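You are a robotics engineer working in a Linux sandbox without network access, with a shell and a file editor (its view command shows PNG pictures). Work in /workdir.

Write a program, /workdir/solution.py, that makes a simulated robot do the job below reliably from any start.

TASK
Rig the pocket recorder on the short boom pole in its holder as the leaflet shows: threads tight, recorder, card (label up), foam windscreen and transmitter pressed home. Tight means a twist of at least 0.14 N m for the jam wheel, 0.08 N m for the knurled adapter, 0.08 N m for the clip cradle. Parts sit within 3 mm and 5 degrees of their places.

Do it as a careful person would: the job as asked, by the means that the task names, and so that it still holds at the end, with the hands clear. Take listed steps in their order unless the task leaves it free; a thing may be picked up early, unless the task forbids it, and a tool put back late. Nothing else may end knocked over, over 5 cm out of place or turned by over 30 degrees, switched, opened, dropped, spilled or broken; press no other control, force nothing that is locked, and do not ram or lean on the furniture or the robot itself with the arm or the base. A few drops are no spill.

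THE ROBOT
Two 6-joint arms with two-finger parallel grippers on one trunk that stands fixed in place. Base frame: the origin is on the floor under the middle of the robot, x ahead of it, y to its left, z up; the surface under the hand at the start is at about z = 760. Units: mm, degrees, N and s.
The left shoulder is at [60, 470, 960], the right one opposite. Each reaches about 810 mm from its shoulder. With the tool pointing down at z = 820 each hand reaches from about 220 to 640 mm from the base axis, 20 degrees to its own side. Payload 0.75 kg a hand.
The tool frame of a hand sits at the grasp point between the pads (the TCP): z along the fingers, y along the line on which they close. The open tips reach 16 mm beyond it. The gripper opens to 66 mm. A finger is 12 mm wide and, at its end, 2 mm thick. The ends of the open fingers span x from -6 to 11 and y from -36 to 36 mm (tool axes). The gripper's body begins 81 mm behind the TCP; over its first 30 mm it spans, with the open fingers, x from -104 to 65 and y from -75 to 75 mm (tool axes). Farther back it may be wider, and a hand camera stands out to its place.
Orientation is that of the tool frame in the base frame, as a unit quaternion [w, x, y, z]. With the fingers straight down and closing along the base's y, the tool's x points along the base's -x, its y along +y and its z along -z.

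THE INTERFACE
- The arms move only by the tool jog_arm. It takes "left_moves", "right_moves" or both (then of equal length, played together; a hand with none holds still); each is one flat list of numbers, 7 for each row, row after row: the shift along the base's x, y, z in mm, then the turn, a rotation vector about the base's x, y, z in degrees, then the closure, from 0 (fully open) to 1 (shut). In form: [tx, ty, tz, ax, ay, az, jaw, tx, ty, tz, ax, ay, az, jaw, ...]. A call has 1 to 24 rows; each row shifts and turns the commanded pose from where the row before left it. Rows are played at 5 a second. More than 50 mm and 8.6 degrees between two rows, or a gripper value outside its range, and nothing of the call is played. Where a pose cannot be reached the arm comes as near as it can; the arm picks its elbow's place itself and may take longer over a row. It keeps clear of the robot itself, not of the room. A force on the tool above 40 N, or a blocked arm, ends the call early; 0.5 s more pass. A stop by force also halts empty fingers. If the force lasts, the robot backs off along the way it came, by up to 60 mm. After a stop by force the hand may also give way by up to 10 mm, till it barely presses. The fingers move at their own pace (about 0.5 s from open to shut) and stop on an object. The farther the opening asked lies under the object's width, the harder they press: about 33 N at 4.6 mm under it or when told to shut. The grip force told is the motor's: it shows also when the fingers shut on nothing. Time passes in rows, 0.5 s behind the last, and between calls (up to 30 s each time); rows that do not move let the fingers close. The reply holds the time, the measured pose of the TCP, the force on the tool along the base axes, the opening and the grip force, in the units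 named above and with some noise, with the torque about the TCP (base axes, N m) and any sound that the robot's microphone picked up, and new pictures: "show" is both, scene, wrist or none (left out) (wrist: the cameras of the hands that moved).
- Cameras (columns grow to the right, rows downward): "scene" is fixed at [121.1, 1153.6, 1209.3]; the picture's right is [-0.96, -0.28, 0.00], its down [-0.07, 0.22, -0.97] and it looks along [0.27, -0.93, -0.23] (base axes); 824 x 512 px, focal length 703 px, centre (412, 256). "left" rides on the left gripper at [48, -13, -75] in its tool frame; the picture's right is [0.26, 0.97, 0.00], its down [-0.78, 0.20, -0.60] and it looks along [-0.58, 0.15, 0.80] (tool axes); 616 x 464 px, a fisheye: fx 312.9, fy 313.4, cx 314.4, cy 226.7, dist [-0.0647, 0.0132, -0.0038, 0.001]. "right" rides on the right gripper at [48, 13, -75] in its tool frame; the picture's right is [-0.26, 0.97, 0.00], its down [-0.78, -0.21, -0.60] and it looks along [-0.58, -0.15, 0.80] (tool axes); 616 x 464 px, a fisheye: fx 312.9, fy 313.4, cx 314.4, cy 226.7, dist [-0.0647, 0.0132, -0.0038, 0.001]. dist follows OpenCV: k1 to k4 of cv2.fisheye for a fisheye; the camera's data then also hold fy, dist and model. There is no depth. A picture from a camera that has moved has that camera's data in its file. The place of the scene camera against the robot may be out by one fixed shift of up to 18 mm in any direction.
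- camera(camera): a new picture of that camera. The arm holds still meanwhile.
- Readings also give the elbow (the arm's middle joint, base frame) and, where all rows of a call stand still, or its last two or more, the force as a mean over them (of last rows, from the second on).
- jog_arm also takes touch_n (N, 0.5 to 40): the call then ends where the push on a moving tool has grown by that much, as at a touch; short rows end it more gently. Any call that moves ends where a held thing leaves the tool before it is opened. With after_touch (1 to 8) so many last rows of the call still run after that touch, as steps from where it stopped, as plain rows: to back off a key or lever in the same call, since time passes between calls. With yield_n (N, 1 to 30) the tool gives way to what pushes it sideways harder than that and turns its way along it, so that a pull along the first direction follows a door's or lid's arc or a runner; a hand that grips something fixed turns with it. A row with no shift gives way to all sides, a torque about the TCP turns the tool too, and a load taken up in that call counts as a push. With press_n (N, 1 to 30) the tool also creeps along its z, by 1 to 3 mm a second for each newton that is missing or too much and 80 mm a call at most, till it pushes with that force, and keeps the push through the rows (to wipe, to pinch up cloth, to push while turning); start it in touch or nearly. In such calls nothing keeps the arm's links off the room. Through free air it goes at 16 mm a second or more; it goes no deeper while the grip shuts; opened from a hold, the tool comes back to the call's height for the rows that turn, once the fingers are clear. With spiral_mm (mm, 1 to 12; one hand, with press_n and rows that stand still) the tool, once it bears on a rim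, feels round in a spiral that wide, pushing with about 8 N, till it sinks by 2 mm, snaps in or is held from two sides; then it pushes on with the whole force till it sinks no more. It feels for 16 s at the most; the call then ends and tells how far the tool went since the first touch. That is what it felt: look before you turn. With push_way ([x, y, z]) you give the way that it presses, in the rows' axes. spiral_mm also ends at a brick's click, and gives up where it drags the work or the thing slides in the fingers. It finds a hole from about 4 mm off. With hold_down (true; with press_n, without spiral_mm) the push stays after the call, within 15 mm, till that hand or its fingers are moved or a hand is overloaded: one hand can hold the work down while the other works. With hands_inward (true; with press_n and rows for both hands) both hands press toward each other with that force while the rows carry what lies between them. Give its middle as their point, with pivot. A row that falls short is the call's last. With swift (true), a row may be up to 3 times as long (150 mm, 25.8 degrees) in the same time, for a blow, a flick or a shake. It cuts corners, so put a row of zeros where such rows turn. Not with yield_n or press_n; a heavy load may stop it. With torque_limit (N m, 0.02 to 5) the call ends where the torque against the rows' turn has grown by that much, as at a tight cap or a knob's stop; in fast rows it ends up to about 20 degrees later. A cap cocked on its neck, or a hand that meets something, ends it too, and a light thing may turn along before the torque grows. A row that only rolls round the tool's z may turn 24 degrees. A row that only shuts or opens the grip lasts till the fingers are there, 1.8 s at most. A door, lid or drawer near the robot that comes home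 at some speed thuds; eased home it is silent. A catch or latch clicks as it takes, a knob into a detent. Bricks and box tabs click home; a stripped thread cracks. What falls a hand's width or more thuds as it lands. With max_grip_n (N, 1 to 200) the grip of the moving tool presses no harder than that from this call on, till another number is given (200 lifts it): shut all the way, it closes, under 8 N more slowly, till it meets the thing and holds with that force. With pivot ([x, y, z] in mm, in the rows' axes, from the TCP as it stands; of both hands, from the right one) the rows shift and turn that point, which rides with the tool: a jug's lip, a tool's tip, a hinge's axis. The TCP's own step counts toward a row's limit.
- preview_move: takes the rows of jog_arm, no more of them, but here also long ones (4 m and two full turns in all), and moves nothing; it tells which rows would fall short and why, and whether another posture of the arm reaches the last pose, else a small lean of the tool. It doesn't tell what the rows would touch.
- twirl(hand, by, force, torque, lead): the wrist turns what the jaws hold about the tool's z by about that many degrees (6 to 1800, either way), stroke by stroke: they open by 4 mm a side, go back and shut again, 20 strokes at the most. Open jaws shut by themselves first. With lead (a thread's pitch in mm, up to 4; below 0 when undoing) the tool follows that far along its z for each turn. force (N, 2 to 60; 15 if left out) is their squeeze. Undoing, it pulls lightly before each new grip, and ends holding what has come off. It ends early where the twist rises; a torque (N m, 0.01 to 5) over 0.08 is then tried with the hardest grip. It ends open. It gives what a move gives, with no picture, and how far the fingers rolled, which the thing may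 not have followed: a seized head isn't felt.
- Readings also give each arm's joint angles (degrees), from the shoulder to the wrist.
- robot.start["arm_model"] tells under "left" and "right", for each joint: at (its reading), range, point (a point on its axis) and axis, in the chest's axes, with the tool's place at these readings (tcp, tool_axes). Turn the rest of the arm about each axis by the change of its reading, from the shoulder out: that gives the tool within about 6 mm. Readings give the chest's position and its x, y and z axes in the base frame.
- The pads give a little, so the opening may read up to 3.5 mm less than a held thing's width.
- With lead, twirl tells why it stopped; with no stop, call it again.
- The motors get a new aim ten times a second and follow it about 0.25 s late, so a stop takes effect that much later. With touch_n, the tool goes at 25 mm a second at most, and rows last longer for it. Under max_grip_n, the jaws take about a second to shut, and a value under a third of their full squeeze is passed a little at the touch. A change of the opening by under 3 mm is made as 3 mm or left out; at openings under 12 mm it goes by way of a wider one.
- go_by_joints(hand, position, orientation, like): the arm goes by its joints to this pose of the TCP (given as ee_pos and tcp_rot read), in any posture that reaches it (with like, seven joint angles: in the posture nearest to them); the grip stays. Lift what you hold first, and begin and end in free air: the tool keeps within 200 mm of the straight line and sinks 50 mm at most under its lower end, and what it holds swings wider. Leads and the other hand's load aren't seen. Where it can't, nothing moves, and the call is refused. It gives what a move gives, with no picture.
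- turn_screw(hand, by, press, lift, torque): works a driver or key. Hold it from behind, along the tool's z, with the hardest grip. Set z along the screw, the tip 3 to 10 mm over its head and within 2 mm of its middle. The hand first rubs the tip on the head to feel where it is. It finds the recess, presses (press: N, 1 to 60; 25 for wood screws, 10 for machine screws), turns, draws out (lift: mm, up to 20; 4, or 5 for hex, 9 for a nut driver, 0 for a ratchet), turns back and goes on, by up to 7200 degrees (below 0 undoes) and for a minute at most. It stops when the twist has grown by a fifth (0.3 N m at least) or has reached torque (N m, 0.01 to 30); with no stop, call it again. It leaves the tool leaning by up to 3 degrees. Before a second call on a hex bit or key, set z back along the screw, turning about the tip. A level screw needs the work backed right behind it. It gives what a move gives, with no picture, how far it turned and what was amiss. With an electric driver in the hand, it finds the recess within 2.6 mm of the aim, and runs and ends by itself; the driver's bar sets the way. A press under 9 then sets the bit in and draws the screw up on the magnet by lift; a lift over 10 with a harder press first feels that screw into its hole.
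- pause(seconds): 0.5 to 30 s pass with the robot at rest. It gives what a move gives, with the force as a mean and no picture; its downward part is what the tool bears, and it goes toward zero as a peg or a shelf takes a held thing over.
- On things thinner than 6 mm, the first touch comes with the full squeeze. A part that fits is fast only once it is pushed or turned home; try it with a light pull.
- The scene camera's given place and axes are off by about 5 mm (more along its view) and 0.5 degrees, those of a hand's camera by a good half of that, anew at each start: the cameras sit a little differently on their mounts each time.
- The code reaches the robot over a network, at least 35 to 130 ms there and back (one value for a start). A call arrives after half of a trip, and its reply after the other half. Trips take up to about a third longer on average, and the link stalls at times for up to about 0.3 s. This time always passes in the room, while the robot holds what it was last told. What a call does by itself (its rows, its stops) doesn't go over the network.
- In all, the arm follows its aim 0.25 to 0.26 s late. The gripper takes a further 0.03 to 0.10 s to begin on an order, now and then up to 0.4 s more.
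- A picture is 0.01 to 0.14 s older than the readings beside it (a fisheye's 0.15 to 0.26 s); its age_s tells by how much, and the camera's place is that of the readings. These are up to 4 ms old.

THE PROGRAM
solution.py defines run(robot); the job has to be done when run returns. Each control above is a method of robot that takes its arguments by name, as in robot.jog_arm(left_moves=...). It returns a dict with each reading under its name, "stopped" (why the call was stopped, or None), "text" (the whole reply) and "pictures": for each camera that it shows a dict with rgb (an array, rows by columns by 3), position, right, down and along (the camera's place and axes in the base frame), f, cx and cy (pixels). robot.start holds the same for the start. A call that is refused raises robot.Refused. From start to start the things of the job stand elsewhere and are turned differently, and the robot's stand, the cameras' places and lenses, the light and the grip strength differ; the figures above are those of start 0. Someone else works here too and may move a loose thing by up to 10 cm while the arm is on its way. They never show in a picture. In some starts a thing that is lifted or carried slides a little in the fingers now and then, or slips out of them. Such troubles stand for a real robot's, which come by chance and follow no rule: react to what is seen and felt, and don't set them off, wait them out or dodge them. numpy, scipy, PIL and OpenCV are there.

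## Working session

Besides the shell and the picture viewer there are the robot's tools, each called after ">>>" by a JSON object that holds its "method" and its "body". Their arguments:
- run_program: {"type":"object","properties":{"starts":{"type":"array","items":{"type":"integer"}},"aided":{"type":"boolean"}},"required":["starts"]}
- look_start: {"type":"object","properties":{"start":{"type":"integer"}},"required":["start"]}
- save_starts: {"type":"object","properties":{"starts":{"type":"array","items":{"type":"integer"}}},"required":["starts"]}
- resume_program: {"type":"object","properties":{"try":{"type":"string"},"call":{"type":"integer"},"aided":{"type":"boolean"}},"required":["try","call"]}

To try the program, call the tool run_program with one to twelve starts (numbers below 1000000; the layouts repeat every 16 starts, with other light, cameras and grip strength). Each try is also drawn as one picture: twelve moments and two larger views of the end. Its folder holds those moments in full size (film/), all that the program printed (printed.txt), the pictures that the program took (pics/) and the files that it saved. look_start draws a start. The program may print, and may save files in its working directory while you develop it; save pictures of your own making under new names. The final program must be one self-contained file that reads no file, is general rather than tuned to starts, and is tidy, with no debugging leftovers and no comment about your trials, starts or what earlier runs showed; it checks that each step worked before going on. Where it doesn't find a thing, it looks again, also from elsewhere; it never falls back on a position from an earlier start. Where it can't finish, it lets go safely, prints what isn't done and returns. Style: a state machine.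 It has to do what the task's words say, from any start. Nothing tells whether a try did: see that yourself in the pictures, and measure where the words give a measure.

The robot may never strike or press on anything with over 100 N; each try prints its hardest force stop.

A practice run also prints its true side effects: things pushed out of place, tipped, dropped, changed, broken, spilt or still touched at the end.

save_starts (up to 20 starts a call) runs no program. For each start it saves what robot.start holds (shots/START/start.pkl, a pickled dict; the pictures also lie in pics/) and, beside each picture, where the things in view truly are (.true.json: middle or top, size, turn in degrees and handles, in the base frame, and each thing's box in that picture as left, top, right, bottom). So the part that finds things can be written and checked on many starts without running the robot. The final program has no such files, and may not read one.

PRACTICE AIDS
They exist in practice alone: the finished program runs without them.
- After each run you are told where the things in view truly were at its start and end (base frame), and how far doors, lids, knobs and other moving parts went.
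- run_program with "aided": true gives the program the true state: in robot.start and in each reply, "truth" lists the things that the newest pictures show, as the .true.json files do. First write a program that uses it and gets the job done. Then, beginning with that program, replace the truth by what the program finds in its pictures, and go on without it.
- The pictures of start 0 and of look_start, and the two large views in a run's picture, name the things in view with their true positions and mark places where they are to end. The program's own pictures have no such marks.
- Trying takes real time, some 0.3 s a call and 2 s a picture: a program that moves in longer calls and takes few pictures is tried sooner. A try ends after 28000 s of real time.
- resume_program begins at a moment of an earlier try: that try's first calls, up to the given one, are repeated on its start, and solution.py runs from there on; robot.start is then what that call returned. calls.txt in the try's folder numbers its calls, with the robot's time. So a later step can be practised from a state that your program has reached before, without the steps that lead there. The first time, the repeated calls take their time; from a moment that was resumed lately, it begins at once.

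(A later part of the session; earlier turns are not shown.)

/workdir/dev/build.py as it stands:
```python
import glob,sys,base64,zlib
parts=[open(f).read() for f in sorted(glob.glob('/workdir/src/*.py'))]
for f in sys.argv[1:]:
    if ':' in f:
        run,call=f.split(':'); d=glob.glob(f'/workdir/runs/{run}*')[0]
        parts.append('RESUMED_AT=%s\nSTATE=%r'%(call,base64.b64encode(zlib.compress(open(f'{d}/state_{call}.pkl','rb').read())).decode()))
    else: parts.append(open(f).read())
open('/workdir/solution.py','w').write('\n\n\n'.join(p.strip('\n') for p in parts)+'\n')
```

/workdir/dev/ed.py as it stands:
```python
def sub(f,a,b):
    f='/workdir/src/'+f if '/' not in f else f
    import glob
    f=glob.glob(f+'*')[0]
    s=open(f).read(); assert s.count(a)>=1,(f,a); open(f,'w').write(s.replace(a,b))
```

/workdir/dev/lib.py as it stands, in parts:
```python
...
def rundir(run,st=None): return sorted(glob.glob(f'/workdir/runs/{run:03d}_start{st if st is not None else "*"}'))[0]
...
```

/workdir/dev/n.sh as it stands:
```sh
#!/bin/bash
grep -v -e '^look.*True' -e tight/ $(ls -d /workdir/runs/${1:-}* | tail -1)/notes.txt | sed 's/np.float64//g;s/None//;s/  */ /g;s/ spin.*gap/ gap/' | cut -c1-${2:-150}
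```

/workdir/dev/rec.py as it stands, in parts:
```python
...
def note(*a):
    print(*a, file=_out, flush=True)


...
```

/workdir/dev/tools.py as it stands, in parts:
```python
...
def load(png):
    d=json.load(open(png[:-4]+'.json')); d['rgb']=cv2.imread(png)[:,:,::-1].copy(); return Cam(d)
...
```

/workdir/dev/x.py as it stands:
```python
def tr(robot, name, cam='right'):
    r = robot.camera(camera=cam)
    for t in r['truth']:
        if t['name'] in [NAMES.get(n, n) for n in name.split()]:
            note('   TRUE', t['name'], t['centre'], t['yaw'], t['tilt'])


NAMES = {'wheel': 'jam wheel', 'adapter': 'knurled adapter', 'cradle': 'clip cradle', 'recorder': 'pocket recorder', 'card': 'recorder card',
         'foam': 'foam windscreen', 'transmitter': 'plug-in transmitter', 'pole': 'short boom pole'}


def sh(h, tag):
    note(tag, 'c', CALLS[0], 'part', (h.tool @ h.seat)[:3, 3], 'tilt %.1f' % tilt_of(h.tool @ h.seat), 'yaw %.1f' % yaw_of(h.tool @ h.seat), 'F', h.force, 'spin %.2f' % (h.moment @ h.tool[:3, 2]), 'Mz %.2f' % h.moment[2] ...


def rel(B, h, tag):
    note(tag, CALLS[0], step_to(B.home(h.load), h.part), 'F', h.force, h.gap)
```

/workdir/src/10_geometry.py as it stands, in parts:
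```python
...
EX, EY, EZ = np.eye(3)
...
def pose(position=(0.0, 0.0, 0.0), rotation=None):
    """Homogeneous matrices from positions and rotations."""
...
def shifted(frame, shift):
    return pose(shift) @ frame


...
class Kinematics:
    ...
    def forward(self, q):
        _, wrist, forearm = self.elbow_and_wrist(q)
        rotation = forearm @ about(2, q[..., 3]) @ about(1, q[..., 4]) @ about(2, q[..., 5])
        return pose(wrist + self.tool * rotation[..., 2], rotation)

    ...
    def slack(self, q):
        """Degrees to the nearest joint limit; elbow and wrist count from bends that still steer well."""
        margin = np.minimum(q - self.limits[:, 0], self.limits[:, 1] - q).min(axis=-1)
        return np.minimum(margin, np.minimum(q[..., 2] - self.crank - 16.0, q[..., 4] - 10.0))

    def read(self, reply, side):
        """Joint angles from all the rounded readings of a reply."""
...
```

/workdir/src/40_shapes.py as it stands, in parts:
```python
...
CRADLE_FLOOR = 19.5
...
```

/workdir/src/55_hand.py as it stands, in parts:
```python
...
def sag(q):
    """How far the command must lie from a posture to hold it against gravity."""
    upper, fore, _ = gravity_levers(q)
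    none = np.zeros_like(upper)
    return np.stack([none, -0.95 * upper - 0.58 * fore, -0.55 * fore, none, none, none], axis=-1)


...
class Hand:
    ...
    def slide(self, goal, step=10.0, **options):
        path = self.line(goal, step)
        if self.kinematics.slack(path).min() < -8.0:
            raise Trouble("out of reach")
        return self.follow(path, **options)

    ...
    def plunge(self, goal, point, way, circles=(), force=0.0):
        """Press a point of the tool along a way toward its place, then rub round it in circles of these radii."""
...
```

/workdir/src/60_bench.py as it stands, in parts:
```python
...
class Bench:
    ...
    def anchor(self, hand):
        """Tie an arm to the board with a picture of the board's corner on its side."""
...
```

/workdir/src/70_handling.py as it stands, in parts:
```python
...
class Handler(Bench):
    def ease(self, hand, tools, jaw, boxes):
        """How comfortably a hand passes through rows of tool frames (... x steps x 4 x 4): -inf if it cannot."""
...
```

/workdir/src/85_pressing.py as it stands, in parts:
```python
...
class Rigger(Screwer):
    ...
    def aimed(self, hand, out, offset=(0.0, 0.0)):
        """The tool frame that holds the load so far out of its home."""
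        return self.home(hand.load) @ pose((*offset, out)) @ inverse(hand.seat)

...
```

```bash
cd /workdir/dev; ./n.sh 033_start13 170 | grep -v -e '^inspect' -e '^stroke' -e '^crank [0-9]' | sed -n '/start the wheel/,/press the foam/p' | head -120
```

```text
CHECKPOINT 39 start the wheel t=53
stud [74.9 0.4 0.2] 0.61
find wheel 35.0 (array([-58.2, 233.4, 0.4]), -4, 1, 0.89)
plan wheel right grip [ 0. 0.3 -1. ] [-0. 1. 0.3] direct 
refit wheel [ 0.1 0.1 0.9 -0.6 -0.3 -0.4] 0.91 1.0
take wheel [ 0.4 0.3 0.9 0.3 -0.1 0.2] [0.7 2.9 2. ]
over c 73 part [ 76.4 1.1 105.9] tilt 0.4 yaw 30.0 F [1.1 1. 0.8] gap 45.0
plunged c 76 part [75.2 -0.1 97.5] tilt 1.0 yaw 30.2 F [-0.9 -1.7 1.1] gap 45.0
sunk c 77 part [75.2 0.1 94.7] tilt 0.5 yaw 29.6 F [8.2 6.1 0.1] gap 45.0
sunk c 78 part [75.3 0. 92.3] tilt 0.4 yaw 29.9 F [-3.8 -1.5 -0.1] gap 45.0
turned c 79 part [75.5 0.8 91.8] tilt 0.3 yaw -29.7 F [ 8.2 6.1 -1.1] gap 45.0
pulled c 82 part [75.4 -0.1 92.2] tilt 0.8 yaw -29.8 F [ 11. 8.9 -14. ] gap 45.0
 TRUE jam wheel [438.0, -150.0, 867.0] 88.0 0
CHECKPOINT 86 tighten the wheel t=125
height wheel [74.6 0.5 92.1] -30.2 0.74
sweep wheel right 20 lean 0
friction [ 0.08 -0. 0.08 0.04 0.1 0.07]
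height wheel [75.1 0.4 85.4] -1.2 0.72
 TRUE jam wheel [438.0, -150.0, 861.0] 148.0 0
CHECKPOINT 245 start the adapter t=389
stud [75.1 0.3 -0.1] 0.69
find adapter 35.0 (array([-38.2, 7.4, 9.1]), 29, 91, (0.44))
plan adapter right grip [ 0. -1. 0.] [ 0. -0. -1.] relay (array([-64. , 129.7, 9.1]), 171, 90)
refit adapter [-0.5 0.1 0.1 0.2 0.4 0.1] 0.63 1.0
take adapter [-0.6 0.9 0.4 -0.3 0.4 0.3] [ 2.8 1.7 -0.4]
find adapter 35.0 (array([-63.2, 127.1, 9.1]), 172, 90, 0.7)
plan adapter left grip [ 0. -0.8 -0.6] [-0. 0.6 -0.8] direct 
refit adapter [ 0.2 -0.1 -0.2 0.5 0.3 0. ] 0.67 1.0
take adapter [ 0.5 0.4 -1. 0.2 0.1 0.1] [-1.8 3.8 3.4]
over c 303 part [ 74.2 -0.8 102.7] tilt 0.8 yaw 59.8 F [-2.2 3.5 0.1] gap 16.5
plunged c 306 part [ 76.1 -2. 100.9] tilt 0.5 yaw 59.5 F [ 3.1 -9.7 2.1] gap 16.5
plunged c 309 part [ 75.8 -0.6 101.3] tilt 0.4 yaw 60.0 F [ 0.7 -0.2 0. ] gap 16.5
 call 310 jog_arm stopped in row 12 (left hand): the force on the tool passed its limit at 40 N (the readings are from after the stop); the commanded pose is now the meas
plunged c 312 part [ 77.9 -0.5 100. ] tilt 0.7 yaw 60.3 F [ 3.2 -5.4 3. ] gap 16.5
turned c 313 part [ 81.2 -3.9 119.9] tilt 1.8 yaw 0.2 F [-6.2 7.4 0.7] gap 16.5
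 call 314 jog_arm ['left hand out of reach, approached as far as the arm can: row 2 (row 2: joint 2 at its end (1 is at the shoulder); short by 6.0 mm and 1.0 degrees)']
pulled c 316 part [ 80.5 -9.4 137. ] tilt 3.3 yaw 0.9 F [ 1.8 -2.1 -1. ] gap 16.5
TROUBLE 316 start the adapter out of reach
 TRUE knurled adapter [442.0, -153.0, 920.0] 92.0 4
CHECKPOINT 317 start the adapter t=504
stud [75.1 0.7 -0.2] 0.73
over c 333 part [ 75.3 0.5 103.2] tilt 0.3 yaw 59.8 F [ 2.6 -5.3 -0.1] gap 16.5
plunged c 336 part [ 76.5 0.5 101.4] tilt 0.4 yaw 60.5 F [-2.4 6. 2.4] gap 16.5
plunged c 339 part [ 77.2 -0.3 100.2] tilt 1.0 yaw 60.0 F [ 4.4 -4.4 -7. ] gap 16.5
turned c 340 part [74.1 -1.7 98.9] tilt 0.3 yaw -0.2 F [-10.3 9.7 1.1] gap 16.5
pulled c 343 part [74.9 -4.5 99.4] tilt 0.3 yaw 0.1 F [ 7.6 -9.4 -5.3] gap 16.5
 TRUE knurled adapter [437.0, -150.0, 882.0] 89.0 0
CHECKPOINT 347 tighten the adapter t=556
height adapter [74.6 0.7 99.6] 0.7 0.44
sweep adapter right 20 lean 0
friction [0.08 0.03 0.07 0.08 0.08 0.09]
height adapter [74.6 0.6 95.3] 1.3 0.45
 TRUE knurled adapter [437.0, -150.0, 878.0] 136.0 0
CHECKPOINT 475 start the cradle t=774
stud [74.2 0.4 0. ] 0.51
find cradle 35.0 (array([-72.4, 374.2, 2.4]), 101, 21, 0.73)
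plan cradle left grip [ 0. -0.3 -0.9] [-0. 0.9 -0.3] relay (array([-92.2, 187.3, 3.5]), 5, 20)
refit cradle [-0.1 0.1 0.8 -0.8 0.2 -0.4] 0.87 0.86
take cradle [-1.2 0.7 0.7 -0.1 -0. 0.3] [ 0.7 -1.4 -3.8]
find cradle 35.0 (array([-93.3, 190.8, 2.2]), 5, 21, 0.7)
plan cradle right grip [ 0. 0. -1.] [-0. 1. 0.] direct 
refit cradle [-0. 2. -1.1 -1.5 -0.2 -0.1] 0.83 0.85
take cradle [-0.8 -0. 0.3 -0.4 0.5 0.1] [2.4 1.4 0.3]
over c 539 part [ 75.7 -0.2 122.3] tilt 0.7 yaw 180.0 F [ 0.8 0.5 -1.2] gap 57.6
plunged c 542 part [ 74.1 1.2 118.6] tilt 0.7 yaw -180.0 F [-6.7 -4.2 1.7] gap 57.6
plunged c 545 part [ 74.2 1.2 118.6] tilt 0.5 yaw 179.9 F [-6.8 -5.6 0.7] gap 57.6
plunged c 548 part [ 74.2 1.3 118.6] tilt 0.5 yaw 179.8 F [-4. -3.5 1.1] gap 57.6
turned c 549 part [ 75.1 1.5 118.3] tilt 0.5 yaw 119.9 F [ 4.3 2.1 -1.2] gap 57.6
pulled c 552 part [ 74.7 1. 118.7] tilt 1.3 yaw 119.7 F [ 3.7 1.9 -13.4] gap 57.6
 TRUE clip cradle [439.0, -149.0, 907.0] 120.0 0
CHECKPOINT 556 tighten the cradle t=909
height cradle [ 76. 1.5 117.2] 119.5 0.5
crank right lean 0 top 116.19809300972575
height cradle [ 75.1 2. 112.3] -179.8 0.38
 TRUE clip cradle [438.0, -147.0, 902.0] -180.0 0
CHECKPOINT 683 set in the recorder t=1070
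find recorder 35.0 (array([ 21.6, -385.5, 0. ]), -73, 1, 0.74)
plan recorder right grip [ 0. 0. -1.] [-0. 1. 0.] direct 
refit recorder [-0.1 0. 0.1 0.1 0. 0. ] 0.81 1.0
take recorder [ 0.3 -0.3 0.7 0. -0.2 0.1] [ 0.2 -0.5 2.5]
near 714 [ 0. 0.1 23.6 0.4 -0.4 0. ] F [-0.8 -0.2 -1.1] 51.9
enter 0 0 715 [ 0.5 -0.8 16.7 -0. -0.3 -0. ] F [ 6.8 4.8 -1. ] 51.9
enter 0 0 716 [-0.3 0.4 14.3 0.2 0. 0. ] F [ 5.7 4.2 -1. ] 51.9
enter 0 0 717 [ 0.4 0.4 11.9 0.1 -0. 0. ] F [2.6 2.5 0.6] 51.9
 TRUE pocket recorder [438.0, -157.0, 928.0] -180.0 0
CHECKPOINT 720 press the recorder home t=1130
press 1 721 [ 1.1 0.9 6. -0.1 -0.2 -0.1] F [ 0.9 -0.1 1.1] 51.9
press 1 722 [-0.1 1.1 2.3 0.1 -0. 0. ] F [-2.1 -0.9 1.6] 51.9
press 1 723 [-0.1 1.1 2. 0.1 -0. 0.1] F [0. 0.2 9.1] 51.9
press 3.8 724 [-0.1 1.2 1.9 0.1 0. 0. ] F [-5.1 -3.7 9.4] 51.9
press 6.6 725 [-0.2 1.1 1.8 0. 0. 0. ] F [-4.7 -3.5 13.6] 51.9
press 9.4 726 [-0.2 1.1 0.8 0.1 -0.1 0. ] F [-4.5 -4.9 16.7] 51.9
press 9.4 727 [-0.2 1. 0.9 0. -0. 0. ] F [ 1.1 1.4 16. ] 51.9
 call 728 jog_arm ['heard: snap']
press 12.2 728 [ 0.3 1.7 0.4 0.1 -0.1 0. ] F [-5.8 -4.2 20. ] 51.9
recorder [-0.4 1.7 0.6 0. 0.2 -0.2] 180.0 0.66
 TRUE pocket recorder [438.0, -158.0, 918.0] -180.0 0
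CHECKPOINT 738 set in the card t=1154
find card 35.0 (array([ -75.2, -281.4, 2.4]), 91, 0, (0.44))
front 0.6638655462184874
plan card right grip [ 0. 0. -1.] [-1. 0. -0.] direct 
refit card [ 1.5 -0.2 0. -0.5 -0.3 -0.4] 0.48 1.0
take card [-1.2 0.1 -0.6 0. 0.2 -0.1] [-0.6 -1.5 -4.8]
sight [-0.2 -0.1 -0.4 -0. 0. 0. ] 0.52 1.0
sight [-0. 0. 0.2 -0. -0. 0. ] 0.9 0.58
sight [-0. -0. -0. -0. 0. 0.] 0.91 0.58
near 777 [ 1.2 -1. 28.9 -0.3 0.3 0.2] F [-0.7 0.4 -0.3] 0.9
enter 0 0 778 [-1.9 -0.9 25. -0.1 0.3 0.2] F [-2.4 -3.4 3.2] 0.9
enter 0 0 779 [-3.1 -0.1 24.7 0.1 0.5 0.1] F [-3. 0.9 -1.6] 0.9
enter 0 0 780 [-3. -0.1 24.6 -0. 0.5 -0. ] F [-3.8 0.1 -2.8] 0.9
enter 0.75 0 781 [-3. -0.2 24.6 -0.1 0.4 -0.1] F [-4.7 -2.9 0.6] 0.9
enter 1.5 0 782 [-2.9 -0.3 24.6 0. 0.6 0.1] F [-4. 2.9 -1.3] 0.9
enter 1.5 1 783 [-0.2 -0.2 23.3 -0. 0. 0. ] F [-1.3 0.6 -2. ] 0.9
enter 1.5 1 784 [ 0.1 -0.6 21.3 -0.2 -0. 0. ] F [-0.3 1.2 -1.1] 0.9
enter 1.5 1 785 [ 0.2 -0.4 20.1 -0.2 0. -0. ] F [-0.1 1.4 -1.9] 0.9
 TRUE recorder card [401.0, -182.0, 919.0] 90.0 91
CHECKPOINT 788 press the card home t=1226
press 0.75 789 [-0.7 1.2 17. -0.1 0.1 0.3] F [ 0.1 2.9 -5.1] 0.9
press 0.75 790 [-0.7 0.8 13.1 0.2 0.3 0.1] F [-2.7 -2.8 3.9] 0.9
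press 0.75 791 [-0.9 1. 10.4 0.2 0.1 -0.1] F [-5.1 -4.5 4.9] 0.9
```

```bash
cd /workdir/dev; grep -h -e 'stopped in row' ../runs/*/notes.txt | cut -c1-700 | sort | uniq | head -12; cat > t20.py <<'E'
from lib import *
R=pickle.load(open(rundir(33,13)+'/reads.pkl','rb'))
for r in R:
    if 303<=r['call']<=318: print(r['call'],r['q'],r['aim']-r['q']-sag(r['q']),r['force'])
print(sag(R[300]['q']))
E
python t20.py; sed -n '310,311p' ../runs/033_start13/calls.txt | cut -c1-400
```

```text
   call 106 jog_arm stopped in row 4 (right hand): the torque grew by the amount asked; the commanded pose is now the measured one ['stopped in row 4 (right hand): the torque grew by the amount asked; the commanded pose is now the measured one']
   call 178 jog_arm stopped in row 6 (right hand): the held thing left the tool; the commanded pose is now the measured one ['stopped in row 6 (right hand): the held thing left the tool; the commanded pose is now the measured one']
   call 206 jog_arm stopped in row 5 (right hand): the arm was blocked (hand on something outside); the commanded pose is now the measured one ['stops so far: 1', 'stopped in row 5 (right hand): the arm was blocked (hand on something outside); the commanded pose is now the measured one']
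   call 215 jog_arm stopped in row 2 (right hand): the held thing left the tool; the commanded pose is now the measured one ['stops so far: 1', 'stopped in row 2 (right hand): the held thing left the tool; the commanded pose is now the measured one']
   call 229 jog_arm stopped in row 5 (right hand): the arm was blocked (hand on something outside); the commanded pose is now the measured one ['stops so far: 2', 'stopped in row 5 (right hand): the arm was blocked (hand on something outside); the commanded pose is now the measured one']
   call 249 jog_arm stopped in row 4 (right hand): the arm was blocked (hand on something outside); the commanded pose is now the measured one ['stops so far: 3', 'stopped in row 4 (right hand): the arm was blocked (hand on something outside); the commanded pose is now the measured one']
   call 310 jog_arm stopped in row 12 (left hand): the force on the tool passed its limit at 40 N (the readings are from after the stop); the commanded pose is now the measured one ['stopped in row 12 (left hand): the force on the tool passed its limit at 40 N (the readings are from after the stop); the commanded pose is now the measured one']
303 [-65.45  60.97  34.28  33.31  47.21 -55.21] [ 0.01 -0.08  0.34  0.23  0.32 -0.02] [-2.2  3.5  0.1]
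304 [-65.48  61.11  34.87  34.9   46.07 -56.2 ] [ 0.04 -0.14  0.93 -0.29  0.27 -0.24] [ 2.6 -9.5  3.2]
305 [-65.48  61.11  34.87  34.9   46.06 -56.21] [ 0.03 -0.13  0.93 -0.3   0.28 -0.23] [ 3.1 -9.7  2.1]
307 [-65.52  61.06  34.64  34.6   46.82 -56.2 ] [ 0.04  0.05  0.23 -0.48  0.14  0.23] [-1.5  0.8 -0.1]
308 [-65.53  61.08  34.61  34.6   46.82 -56.2 ] [ 0.04  0.02  0.26 -0.48  0.13  0.23] [ 0.7 -0.2  0. ]
310 [-65.56  61.85  33.7   35.49  47.17 -56.43] [0.   1.49 0.55 0.   0.   0.  ] [ 2.5 -6.   1.9]
311 [-65.55  61.84  33.69  35.41  47.17 -56.41] [-0.01  1.49  0.55  0.08 -0.01 -0.02] [ 3.2 -5.4  3. ]
313 [-49.44  65.02  24.09 -41.09  53.28  48.91] [-0.16 -1.03  6.26 -0.64 -3.78  3.73] [-6.2  7.4  0.7]
314 [-49.38  69.11  12.5  -39.54  58.56  42.67] [0.   1.51 0.54 0.   0.   0.  ] [ 0.3 -0.6 -1. ]
315 [-49.36  69.38  12.68 -39.61  58.39  42.8 ] [-0.03  1.25  0.36  0.07  0.18 -0.13] [ 1.8 -2.1 -1. ]
318 [-53.11  55.5   31.28 -16.03  53.47  21.28] [-0.44  0.05  2.03 -0.46 -1.   -0.86] [ 10.7 -12.4   0.4]
[ 0.   -1.2  -0.52  0.    0.    0.  ]
310 498.1 s jog_arm
311 499.1 s jog_arm
```

```bash
cd /workdir/dev; cat > p1.py <<'E'
from ed import sub
sub('85','pose((0.0, 55.0, 15.0), np.column_stack([-EX, EZ, EY])), 25.0,','pose((0.0, 57.3, 15.0), np.column_stack([-EX, EZ, EY])), 23.5,')
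sub('85','(0.0, 8.5, CRADLE_FLOOR + 0.8)), 18.2','(0.0, 9.3, CRADLE_FLOOR + 1.2)), 17.8')
sub('85','FEELING = ((0.0, ()), (0.0, ()), (0.5, ()), (1.0, ()), (1.0, (1.2,)), (1.0, (1.2, 2.4)), (1.4, ()))',
 'FEELING = ((0.0, ()), (0.3, ()), (1.0, ()), (1.0, (1.2,)), (1.0, (1.2, 2.4)), (1.4, (1.2,)), (1.4, ()))')
sub('85','''            if circles:
                hand.plunge(self.aimed(hand, out - 1.0, offset)''','''            if port.depth - 2.0 < out < port.depth + (2.5 if stands else 1.0):
                hand.plunge(self.aimed(hand, out - 1.0, offset)''')
sub('85',"np.clip(out - port.depth + 1.5, 1.5, 3.5))","np.clip(abs(out - port.depth), 2.0, 3.5))")
sub('70','''            ease[good] = np.where((room > 0.0) & (floor > 0.0), np.minimum(slack[good] / 12.0, 1.5)
                                  + np.minimum(room / 6.0, 1.0) + np.minimum(q[good][..., 4].min(axis=-1) / 40.0, 0.7), -np.inf)''',
'''            elbow, wrist = q[good][..., 2].min(axis=-1) - hand.kinematics.crank, q[good][..., 4].min(axis=-1)
            ease[good] = np.where((room > 0.0) & (floor > 0.0), np.minimum(slack[good] / 12.0, 1.5) + np.minimum(room / 6.0, 1.0)
                                  + np.minimum(wrist / 40.0, 0.7) - np.maximum(0.0, 45.0 - elbow) / 15.0, -np.inf)''')
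E
python p1.py; cat > e19.py <<'E'
def experiment(robot):
    B = Rigger(robot)
    h = B.hands['right']
    B.anchor(h)
    for k in range(3):
        h.slide(shifted(h.tool, (0, 10, -10)))
        note('before', h.q, h.aim - h.q - sag(h.q), h.time)
        aim = h.q + sag(h.q) + (0, 0, 0, 0, 0, 0.0 if k else 2.0)
        F = h.kinematics.forward(aim)
        x, y, z, w = Rotation.from_matrix(F[:3, :3]).as_quat()
        r = robot.go_by_joints(hand='right', position=[float(v) for v in F[:3, 3]], orientation=[w, x, y, z], like=robot.last['right_joint angles'])
        h.read(r); h.aim = aim
        note('after', h.q, h.aim - h.q - sag(h.q), h.time)
        h.slide(shifted(h.tool, (0, -10, 10)), free=False)
        note('later', h.q, h.aim - h.q - sag(h.q), h.time)
E
python build.py rec.py x.py e19.py
```

```text
(no output)
```

>>> {"method": "run_program", "body": {"starts": [10], "aided": true}}

```text
start 10: the program ran to its end; ended at 19 s after 13 calls; force stops 0; side effects: none; picture: runs/034_start10/film.png
truly, at the start (base frame, mm): jam wheel middle [312.0, -226.0, 776.0], turned -165.0 degrees; knurled adapter middle [267.0, -158.0, 780.0], turned 52.0 degrees; clip cradle middle [338.0, 187.0, 791.0], turned 3.0 degrees; pocket recorder middle [373.0, -333.0, 786.0], turned -9.0 degrees; recorder card middle [288.0, -430.0, 789.0], turned -90.0 degrees; foam windscreen middle [438.0, -450.0, 792.0], turned -90.0 degrees; plug-in transmitter middle [275.0, -310.0, 779.0], turned -90.0 degrees; short boom pole middle [438.0, 8.0, 821.0], turned -180.0 degrees; work board middle [363.0, -150.0, 773.0], turned -90.0 degrees; fur windscreen middle [565.0, -225.0, 812.0], turned 11.0 degrees; leaflet middle [625.0, 139.0, 893.0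], turned -89.0 degrees; level rocker middle [639.0, -258.0, 837.0], turned to -0.0 degrees (shut 0.0, open 8.0)
truly, at the end (base frame, mm): jam wheel middle [312.0, -226.0, 776.0], turned -165.0 degrees; knurled adapter middle [267.0, -158.0, 780.0], turned 52.0 degrees; clip cradle middle [338.0, 187.0, 791.0], turned 3.0 degrees; pocket recorder middle [373.0, -333.0, 786.0], turned -9.0 degrees; recorder card middle [288.0, -430.0, 789.0], turned -90.0 degrees; foam windscreen middle [438.0, -450.0, 792.0], turned -90.0 degrees; plug-in transmitter middle [275.0, -310.0, 779.0], turned -90.0 degrees; rail clamp middle [570.0, -680.0, 798.0], slid to -0.0 (shut -35.0, open 135.0); fur windscreen middle [565.0, -225.0, 812.0], turned 11.0 degrees; work board middle [363.0, -150.0, 773.0], turned -90.0 degrees; record key middle [661.0, -281.0, 821.0], slid to -0.0 (shut 0.0, open 1.0); card flap middle [666.0, -269.0, 836.0], turned to 0.9 degrees (shut 0.0, open 140.0); play key middle [661.0, -281.0, 801.0], slid to -0.0 (shut 0.0, open 1.0); audio recorder middle [654.0, -258.0, 801.0], turned 11.0 degrees; stop key middle [660.0, -281.0, 781.0], slid to -0.0 (shut 0.0, open 1.0); clapperboard middle [609.0, 525.0, 770.0], turned -82.0 degrees
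truly, parts that move: level rocker turns from 0 (shut) to 8 (open) degrees: -0 at the start, -0 to -0 on the way, -0 at the end; rail clamp slides from -35 (shut) to 135 (open) mm: -0 at the start, -0 to -0 on the way, -0 at the end; record key slides from 0 (shut) to 1 (open) mm: -0 at the start, -0 to -0 on the way, -0 at the end; card flap turns from 0 (shut) to 140 (open) degrees: 0.9 at the start, 0.9 to 0.9 on the way, 0.9 at the end; play key slides from 0 (shut) to 1 (open) mm: -0 at the start, -0 to -0 on the way, -0 at the end; red wing screw turns from 0 (shut) to 120 (open) degrees: 0 at the start, 0 to 0 on the way, 0 at the end; stop key slides from 0 (shut) to 1 (open) mm: -0 at the start, -0 to -0 on the way, -0 at the end
```

```bash
cd /workdir/dev; ./n.sh 034 250
```

```text
before [ 5.8 7.7 107.5 -9.3 87.4 -1.7] [ 0.4 0.6 0.5 0.1 -0.1 0.4] 10.2
after [ 5.8 7.7 107.5 -9.2 87.4 -0.1] [ 0. -0. -0. -0. 0. 0.4] 11.0
later [ 4.3 6.4 106.8 -9.8 88.7 -1.6] [-0.3 -0.2 -0.7 -0.3 0.4 -0.4] 12.2
before [ 5.7 7.5 107.8 -9.1 87. -0.1] [ 0.3 0.6 0.5 0.2 -0.1 0.3] 13.6
after [ 5.7 7.5 107.9 -9. 86.9 -0.1] [ 0. -0. -0.1 -0.1 0.1 -0. ] 14.4
later [ 4.5 6.6 106.9 -9.7 88.4 -1.3] [-0.6 -0.7 -0.4 -0.2 0.2 -0.7] 15.6
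before [ 6.3 7.8 107.8 -9. 86.5 0.7] [ 0.2 0.6 0.5 0.2 -0. 0.2] 16.8
after [ 6.3 7.8 107.8 -8.9 86.5 0.7] [ 0. -0. -0. -0.1 0. 0. ] 17.6
later [ 4.9 6.6 107.3 -9.6 87.8 -0.7] [-0.4 -0.3 -0.9 -0.1 0.4 -0.5] 18.8
```

```bash
cd /workdir/dev; cat > p1.py <<'E'
from ed import sub
sub('55','''            if cut_short:
                self.aim = self.q.copy()
''','''            if cut_short:
                self.hold_here()
''')
sub('55','''    def holds(self, name):''','''    def hold_here(self):
        """A call that was cut short leaves the command unknown: set it so that the arm stays where it is."""
        self.aim = self.q + sag(self.q)
        frame = self.kinematics.forward(self.aim)
        x, y, z, w = Rotation.from_matrix(frame[:3, :3]).as_quat().tolist()
        try:
            self.robot.go_by_joints(hand=self.side, position=frame[:3, 3].tolist(), orientation=[w, x, y, z],
                                    like=self.angles)
        except self.robot.Refused:
            self.aim = self.q + 0.5 * sag(self.q)

    def holds(self, name):''')
sub('55','''        self.q = self.kinematics.read(reply, self.side)
''','''        self.angles, self.q = reply[self.side + "_joint angles"], self.kinematics.read(reply, self.side)
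''')
E
python p1.py; python build.py rec.py x.py
cat > s.sh <<'E'
#!/bin/bash
# summary of a run: states with call numbers, troubles, stops
for d in /workdir/runs/${1}_*; do echo "== $(basename $d) $(grep -c CHECKPOINT $d/notes.txt) states; last: $(grep CHECKPOINT $d/notes.txt | tail -1 | cut -c12-)"; grep -e TROUBLE -e '^   call' -e Error $d/notes.txt | grep -v "None \['heard: snap'\]" | sed 's/(the readings.*//; s/; the commanded.*//' | cut -c1-${2:-150} | head -${3:-12}; done
E
chmod +x s.sh
```

```text
(no output)
```

>>> {"method": "run_program", "body": {"starts": [10,0,8,3], "aided": true}}

```text
start 10: the program ran to its end; ended at 1383 s after 860 calls; force stops 0; side effects: none; picture: runs/035_start10/film.png
truly, at the start (base frame, mm): jam wheel middle [312.0, -226.0, 776.0], turned -165.0 degrees; knurled adapter middle [267.0, -158.0, 780.0], turned 52.0 degrees; clip cradle middle [338.0, 187.0, 791.0], turned 3.0 degrees; pocket recorder middle [373.0, -333.0, 786.0], turned -9.0 degrees; recorder card middle [288.0, -430.0, 789.0], turned -90.0 degrees; foam windscreen middle [438.0, -450.0, 792.0], turned -90.0 degrees; plug-in transmitter middle [275.0, -310.0, 779.0], turned -90.0 degrees; short boom pole middle [438.0, 8.0, 821.0], turned -180.0 degrees; work board middle [363.0, -150.0, 773.0], turned -90.0 degrees; fur windscreen middle [565.0, -225.0, 812.0], turned 11.0 degrees; leaflet middle [625.0, 139.0, 893.0], turned -89.0 degrees; level rocker middle [639.0, -258.0, 837.0], turned to -0.0 degrees (shut 0.0, open 8.0)
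truly, at the end (base frame, mm): jam wheel middle [437.0, -150.0, 861.0], turned -158.0 degrees; knurled adapter middle [437.0, -150.0, 878.0], turned 173.0 degrees; clip cradle middle [448.0, -184.0, 805.0], turned 129.0 degrees; pocket recorder middle [468.0, -307.0, 786.0], turned 21.0 degrees; recorder card middle [288.0, -430.0, 789.0], turned -90.0 degrees; foam windscreen middle [438.0, -450.0, 792.0], turned -90.0 degrees; plug-in transmitter middle [275.0, -310.0, 779.0], turned -90.0 degrees; work board middle [363.0, -150.0, 773.0], turned -90.0 degrees; fur windscreen middle [565.0, -225.0, 812.0], turned 11.0 degrees; short boom pole middle [438.0, 7.0, 821.0], turned 180.0 degrees; level rocker middle [639.0, -258.0, 837.0], turned to -0.0 degrees (shut 0.0, open 8.0); audio recorder middle [654.0, -258.0, 801.0], turned 11.0 degrees; card flap middle [666.0, -269.0, 836.0], turned to 0.9 degrees (shut 0.0, open 140.0); lock wheel middle [671.0, -206.0, 800.0], turned to 0.0 degrees (shut 0.0, open 180.0); record key middle [661.0, -281.0, 821.0], slid to -0.0 (shut 0.0, open 1.0); play key middle [661.0, -281.0, 801.0], slid to -0.0 (shut 0.0, open 1.0)
truly, parts that move: level rocker turns from 0 (shut) to 8 (open) degrees: -0 at the start, -0 to -0 on the way, -0 at the end; rail clamp slides from -35 (shut) to 135 (open) mm: -0 at the start, -0 to -0 on the way, -0 at the end; clapper stick turns from 0 (shut) to 45 (open) degrees: 0 at the start, 0 to 0 on the way, 0 at the end; big lock collar turns from 0 (shut) to 120 (open) degrees: 0 at the start, 0 to 0 on the way, 0 at the end; small lock collar turns from 0 (shut) to 120 (open) degrees: 0 at the start, 0 to 0 on the way, 0 at the end; cable tie strap turns from 0 (shut) to 80 (open) degrees: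 -0 at the start, -0 to -0 on the way, -0 at the end; lock wheel turns from 0 (shut) to 180 (open) degrees: 0 at the start, 0 to 0 on the way, 0 at the end; record key slides from 0 (shut) to 1 (open) mm: -0 at the start, -0 to -0 on the way, -0 at the end
start the adapter: the adapter did not catch its thread
start the adapter: the adapter did not catch its thread
tighten the cradle: the cradle was not seen on the stud
start the cradle: the right arm was stopped: None

  File "solution.py", line 2248, in run
    stuck = work(rigger, "find the parts")
  File "solution.py", line 2232, in work
    action(rigger, *arguments)
    ~~~~~~^^^^^^^^^^^^^^^^^^^^
  File "solution.py", line 1847, in start_thread
    self.measure_stud(below)
    ~~~~~~~~~~~~~~~~~^^^^^^^
  File "solution.py", line 1840, in measure_stud
    return self.move_stud(fit.frame[:3, 3])
           ~~~~~~~~~~~~~~^^^^^^^^^^^^^^^^^^
  File "solution.py", line 1827, in move_stud
    self.parts[name] = shifted(self.parts[name], shift)
                               ~~~~~~~~~~^^^^^^
KeyError: 'cradle'

start 0: the program ran to its end; ended at 1217 s after 789 calls; force stops 0; side effects: none; picture: runs/035_start0/film.png
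truly, at the start (base frame, mm): jam wheel middle [437.0, -171.0, 776.0], turned -14.0 degrees; knurled adapter middle [365.0, 81.0, 780.0], turned -100.0 degrees; clip cradle middle [408.0, 174.0, 790.0], turned -81.0 degrees; pocket recorder middle [422.0, -29.0, 786.0], turned -19.0 degrees; recorder card middle [388.0, -380.0, 789.0], turned -90.0 degrees; foam windscreen middle [538.0, -400.0, 792.0], turned -90.0 degrees; plug-in transmitter middle [375.0, -260.0, 779.0], turned -90.0 degrees; short boom pole middle [538.0, 58.0, 821.0], turned -180.0 degrees; work board middle [463.0, -100.0, 773.0], turned -90.0 degrees; fur windscreen middle [670.0, -180.0, 812.0], turned 12.0 degrees; card flap middle [772.0, -223.0, 836.0], turned to 0.9 degrees (shut 0.0, open 140.0); audio recorder middle [759.0, -212.0, 801.0], turned 12.0 degrees; leaflet middle [723.0, 184.0, 893.0], turned -88.0 degrees
truly, at the end (base frame, mm): jam wheel middle [539.0, -101.0, 861.0], turned 106.0 degrees; knurled adapter middle [539.0, -101.0, 878.0], turned -158.0 degrees; clip cradle middle [539.0, -99.0, 902.0], turned 166.0 degrees; pocket recorder middle [422.0, -29.0, 786.0], turned -19.0 degrees; recorder card middle [388.0, -380.0, 789.0], turned -90.0 degrees; foam windscreen middle [538.0, -400.0, 792.0], turned -90.0 degrees; plug-in transmitter middle [375.0, -260.0, 779.0], turned -90.0 degrees; rail clamp middle [670.0, -630.0, 798.0], slid to -0.0 (shut -35.0, open 135.0); red wing screw middle [670.0, -687.0, 796.0], turned to 0.0 degrees (shut 0.0, open 120.0)
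truly, parts that move: card flap turns from 0 (shut) to 140 (open) degrees: 0.9 at the start, 0.9 to 0.9 on the way, 0.9 at the end; rail clamp slides from -35 (shut) to 135 (open) mm: -0 at the start, -0 to -0 on the way, -0 at the end; red wing screw turns from 0 (shut) to 120 (open) degrees: 0 at the start, 0 to 0 on the way, 0 at the end; clapper stick turns from 0 (shut) to 45 (open) degrees: 0 at the start, 0 to 0 on the way, 0 at the end; cable tie strap turns from 0 (shut) to 80 (open) degrees: -0 at the start, -0 to -0 on the way, -0 at the end; small lock collar turns from 0 (shut) to 120 (open) degrees: 0 at the start, 0 to 0 on the way, 0 at the end; big lock collar turns from 0 (shut) to 120 (open) degrees: 0 at the start, 0 to 0 on the way, 0 at the end; lock wheel turns from 0 (shut) to 180 (open) degrees: 0 at the start, 0 to 0 on the way, 0 at the end
tighten the cradle: the cradle is not at its stop
tighten the cradle: the cradle is not at its stop
tighten the cradle: the cradle is not at its stop
tighten the cradle: the cradle is not at its stop
tighten the cradle: the cradle is not at its stop
Not done: tighten the cradle, set in the recorder, press the recorder home, set in the card, press the card home, keep the cradle tight, set on the foam, press the foam home, set in the transmitter, press the transmitter home, leave the cradle tight

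start 8: the program ran to its end; ended at 1968 s after 1231 calls; force stops 0; side effects: none; picture: runs/035_start8/film.png
truly, at the start (base frame, mm): jam wheel middle [312.0, 169.0, 776.0], turned -129.0 degrees; knurled adapter middle [401.0, 97.0, 780.0], turned -113.0 degrees; clip cradle middle [356.0, 303.0, 791.0], turned -153.0 degrees; pocket recorder middle [449.0, -101.0, 786.0], turned -105.0 degrees; recorder card middle [338.0, -180.0, 789.0], turned -90.0 degrees; foam windscreen middle [488.0, -200.0, 792.0], turned -90.0 degrees; plug-in transmitter middle [325.0, -60.0, 779.0], turned -90.0 degrees; work board middle [413.0, 100.0, 773.0], turned -90.0 degrees; fur windscreen middle [652.0, 57.0, 812.0], turned 14.0 degrees; short boom pole middle [488.0, 257.0, 821.0], turned 180.0 degrees; audio recorder middle [743.0, 30.0, 801.0], turned 14.0 degrees; record key middle [752.0, 7.0, 821.0], slid to -0.0 (shut 0.0, open 1.0); card flap middle [756.0, 20.0, 836.0], turned to 0.9 degrees (shut 0.0, open 140.0)
truly, at the end (base frame, mm): jam wheel middle [487.0, 100.0, 861.0], turned 39.0 degrees; knurled adapter middle [487.0, 100.0, 878.0], turned -28.0 degrees; clip cradle middle [487.0, 102.0, 902.0], turned -180.0 degrees; pocket recorder middle [488.0, 91.0, 918.0], turned -179.0 degrees; recorder card middle [469.0, 68.0, 919.0], turned 91.0 degrees; foam windscreen middle [440.0, -1.0, 794.0], turned -36.0 degrees; plug-in transmitter middle [325.0, -60.0, 779.0], turned -90.0 degrees; desk stand clutch middle [660.0, -660.0, 886.0], turned to 0.0 degrees (shut 0.0, open 120.0); red wing screw middle [620.0, -487.0, 796.0], turned to 0.0 degrees (shut 0.0, open 120.0); desk stand column middle [660.0, -660.0, 868.0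], slid to -0.0 (shut 0.0, open 65.0); rail clamp middle [620.0, -430.0, 798.0], slid to -0.0 (shut -35.0, open 135.0); short boom pole middle [488.0, 257.0, 821.0], turned 180.0 degrees; leaflet middle [690.0, 424.0, 893.0], turned -86.0 degrees; desk stand middle [660.0, -660.0, 816.0], turned -90.0 degrees
truly, parts that move: record key slides from 0 (shut) to 1 (open) mm: -0 at the start, -0 to -0 on the way, -0 at the end; card flap turns from 0 (shut) to 140 (open) degrees: 0.9 at the start, 0.9 to 0.9 on the way, 0.9 at the end; red wing screw turns from 0 (shut) to 120 (open) degrees: 0 at the start, 0 to 0 on the way, 0 at the end; rail clamp slides from -35 (shut) to 135 (open) mm: -0 at the start, -0 to -0 on the way, -0 at the end; clapper stick turns from 0 (shut) to 45 (open) degrees: 0 at the start, 0 to 0 on the way, 0 at the end; lock wheel turns from 0 (shut) to 180 (open) degrees: 0 at the start, 0 to 0 on the way, 0 at the end; play key slides from 0 (shut) to 1 (open) mm: -0 at the start, -0 to -0 on the way, -0 at the end; stop key slides from 0 (shut) to 1 (open) mm: -0 at the start, -0 to -0 on the way, -0 at the end
start the adapter: the adapter is no longer where it was
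set on the foam: the foam was not found
set on the foam: the foam was not found
set on the foam: the front of the foam was not seen
set on the foam: the foam is no longer where it was
set on the foam: the foam was not found
Not done: set on the foam, press the foam home, set in the transmitter, press the transmitter home, leave the cradle tight

start 3: the program ran to its end; ended at 1022 s after 600 calls; force stops 0; side effects: none; picture: runs/035_start3/film.png
truly, at the start (base frame, mm): jam wheel middle [368.0, -124.0, 776.0], turned 106.0 degrees; knurled adapter middle [397.0, -190.0, 780.0], turned 5.0 degrees; clip cradle middle [360.0, 206.0, 791.0], turned -140.0 degrees; pocket recorder middle [391.0, -541.0, 786.0], turned 76.0 degrees; recorder card middle [338.0, -430.0, 789.0], turned -90.0 degrees; foam windscreen middle [488.0, -450.0, 792.0], turned -90.0 degrees; plug-in transmitter middle [325.0, -310.0, 779.0], turned -90.0 degrees; short boom pole middle [488.0, 8.0, 821.0], turned -180.0 degrees; work board middle [413.0, -150.0, 773.0], turned -90.0 degrees; fur windscreen middle [657.0, -197.0, 812.0], turned 14.0 degrees
truly, at the end (base frame, mm): jam wheel middle [487.0, -151.0, 861.0], turned -73.0 degrees; knurled adapter middle [487.0, -151.0, 878.0], turned -172.0 degrees; clip cradle middle [564.0, -161.0, 795.0], turned 50.0 degrees; pocket recorder middle [391.0, -541.0, 786.0], turned 76.0 degrees; recorder card middle [338.0, -430.0, 789.0], turned -90.0 degrees; foam windscreen middle [488.0, -450.0, 792.0], turned -90.0 degrees; plug-in transmitter middle [325.0, -310.0, 779.0], turned -90.0 degrees; work board middle [413.0, -150.0, 773.0], turned -90.0 degrees; short boom pole middle [487.0, 7.0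, 821.0], turned 180.0 degrees; fur windscreen middle [657.0, -197.0, 812.0], turned 14.0 degrees; level rocker middle [733.0, -227.0, 837.0], turned to -0.0 degrees (shut 0.0, open 8.0); audio recorder middle [747.0, -226.0, 801.0], turned 14.0 degrees; lock wheel middle [762.0, -174.0, 800.0], turned to 0.0 degrees (shut 0.0, open 180.0); card flap middle [761.0, -236.0, 836.0], turned to 0.9 degrees (shut 0.0, open 140.0); record key middle [756.0, -249.0, 821.0], slid to -0.0 (shut 0.0, open 1.0); play key middle [755.0, -249.0, 801.0], slid to -0.0 (shut 0.0, open 1.0)
truly, parts that move: clapper stick turns from 0 (shut) to 45 (open) degrees: 0 at the start, 0 to 0 on the way, 0 at the end; rail clamp slides from -35 (shut) to 135 (open) mm: -0 at the start, -0 to -0 on the way, -0 at the end; big lock collar turns from 0 (shut) to 120 (open) degrees: 0 at the start, 0 to 0 on the way, 0 at the end; small lock collar turns from 0 (shut) to 120 (open) degrees: 0 at the start, 0 to 0 on the way, 0 at the end; cable tie strap turns from 0 (shut) to 80 (open) degrees: -0 at the start, -0 to -0 on the way, -0 at the end; lock wheel turns from 0 (shut) to 180 (open) degrees: 0 at the start, 0 to 0 on the way, 0 at the end; level rocker turns from 0 (shut) to 8 (open) degrees: -0 at the start, -0 to -0 on the way, -0 at the end; desk stand column slides from 0 (shut) to 65 (open) mm: -0 at the start, -0 to -0 on the way, -0 at the end
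tighten the cradle: the cradle was not seen on the stud
start the cradle: the cradle was not found

  File "solution.py", line 2248, in run
    stuck = work(rigger, "find the parts")
  File "solution.py", line 2232, in work
    action(rigger, *arguments)
    ~~~~~~^^^^^^^^^^^^^^^^^^^^
  File "solution.py", line 1847, in start_thread
    self.measure_stud(below)
    ~~~~~~~~~~~~~~~~~^^^^^^^
  File "solution.py", line 1840, in measure_stud
    return self.move_stud(fit.frame[:3, 3])
           ~~~~~~~~~~~~~~^^^^^^^^^^^^^^^^^^
  File "solution.py", line 1827, in move_stud
    self.parts[name] = shifted(self.parts[name], shift)
                               ~~~~~~~~~~^^^^^^
KeyError: 'cradle'
```

```bash
cd /workdir/dev; ./s.sh 035
```

```text
== 035_start0 11 states; last: 736 tighten the cradle t=1141
TROUBLE 555 tighten the cradle the cradle is not at its stop
TROUBLE 617 tighten the cradle the cradle is not at its stop
TROUBLE 675 tighten the cradle the cradle is not at its stop
TROUBLE 731 tighten the cradle the cradle is not at its stop
   call 774 jog_arm stopped in row 4 (right hand): the arm was blocked
TROUBLE 784 tighten the cradle the cradle is not at its stop
== 035_start10 11 states; last: 854 start the cradle t=1372
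TROUBLE 351 start the adapter the adapter did not catch its thread
TROUBLE 469 start the adapter the adapter did not catch its thread
TROUBLE 732 tighten the cradle the cradle was not seen on the stud
   call 848 jog_arm None ["right hand out of reach, approached as far as the arm can: row 19 (row 19: the arm would meet the robot's body; short by 5.
TROUBLE 849 start the cradle the right arm was stopped: None
KeyError: 'cradle'
== 035_start3 9 states; last: 594 start the cradle t=1009
TROUBLE 465 tighten the cradle the cradle was not seen on the stud
TROUBLE 589 start the cradle the cradle was not found
KeyError: 'cradle'
== 035_start8 18 states; last: 1076 set on the foam t=1697
TROUBLE 261 start the adapter the adapter is no longer where it was
TROUBLE 921 set on the foam the foam was not found
TROUBLE 1026 set on the foam the foam was not found
TROUBLE 1053 set on the foam the front of the foam was not seen
TROUBLE 1071 set on the foam the foam is no longer where it was
TROUBLE 1225 set on the foam the foam was not found
```

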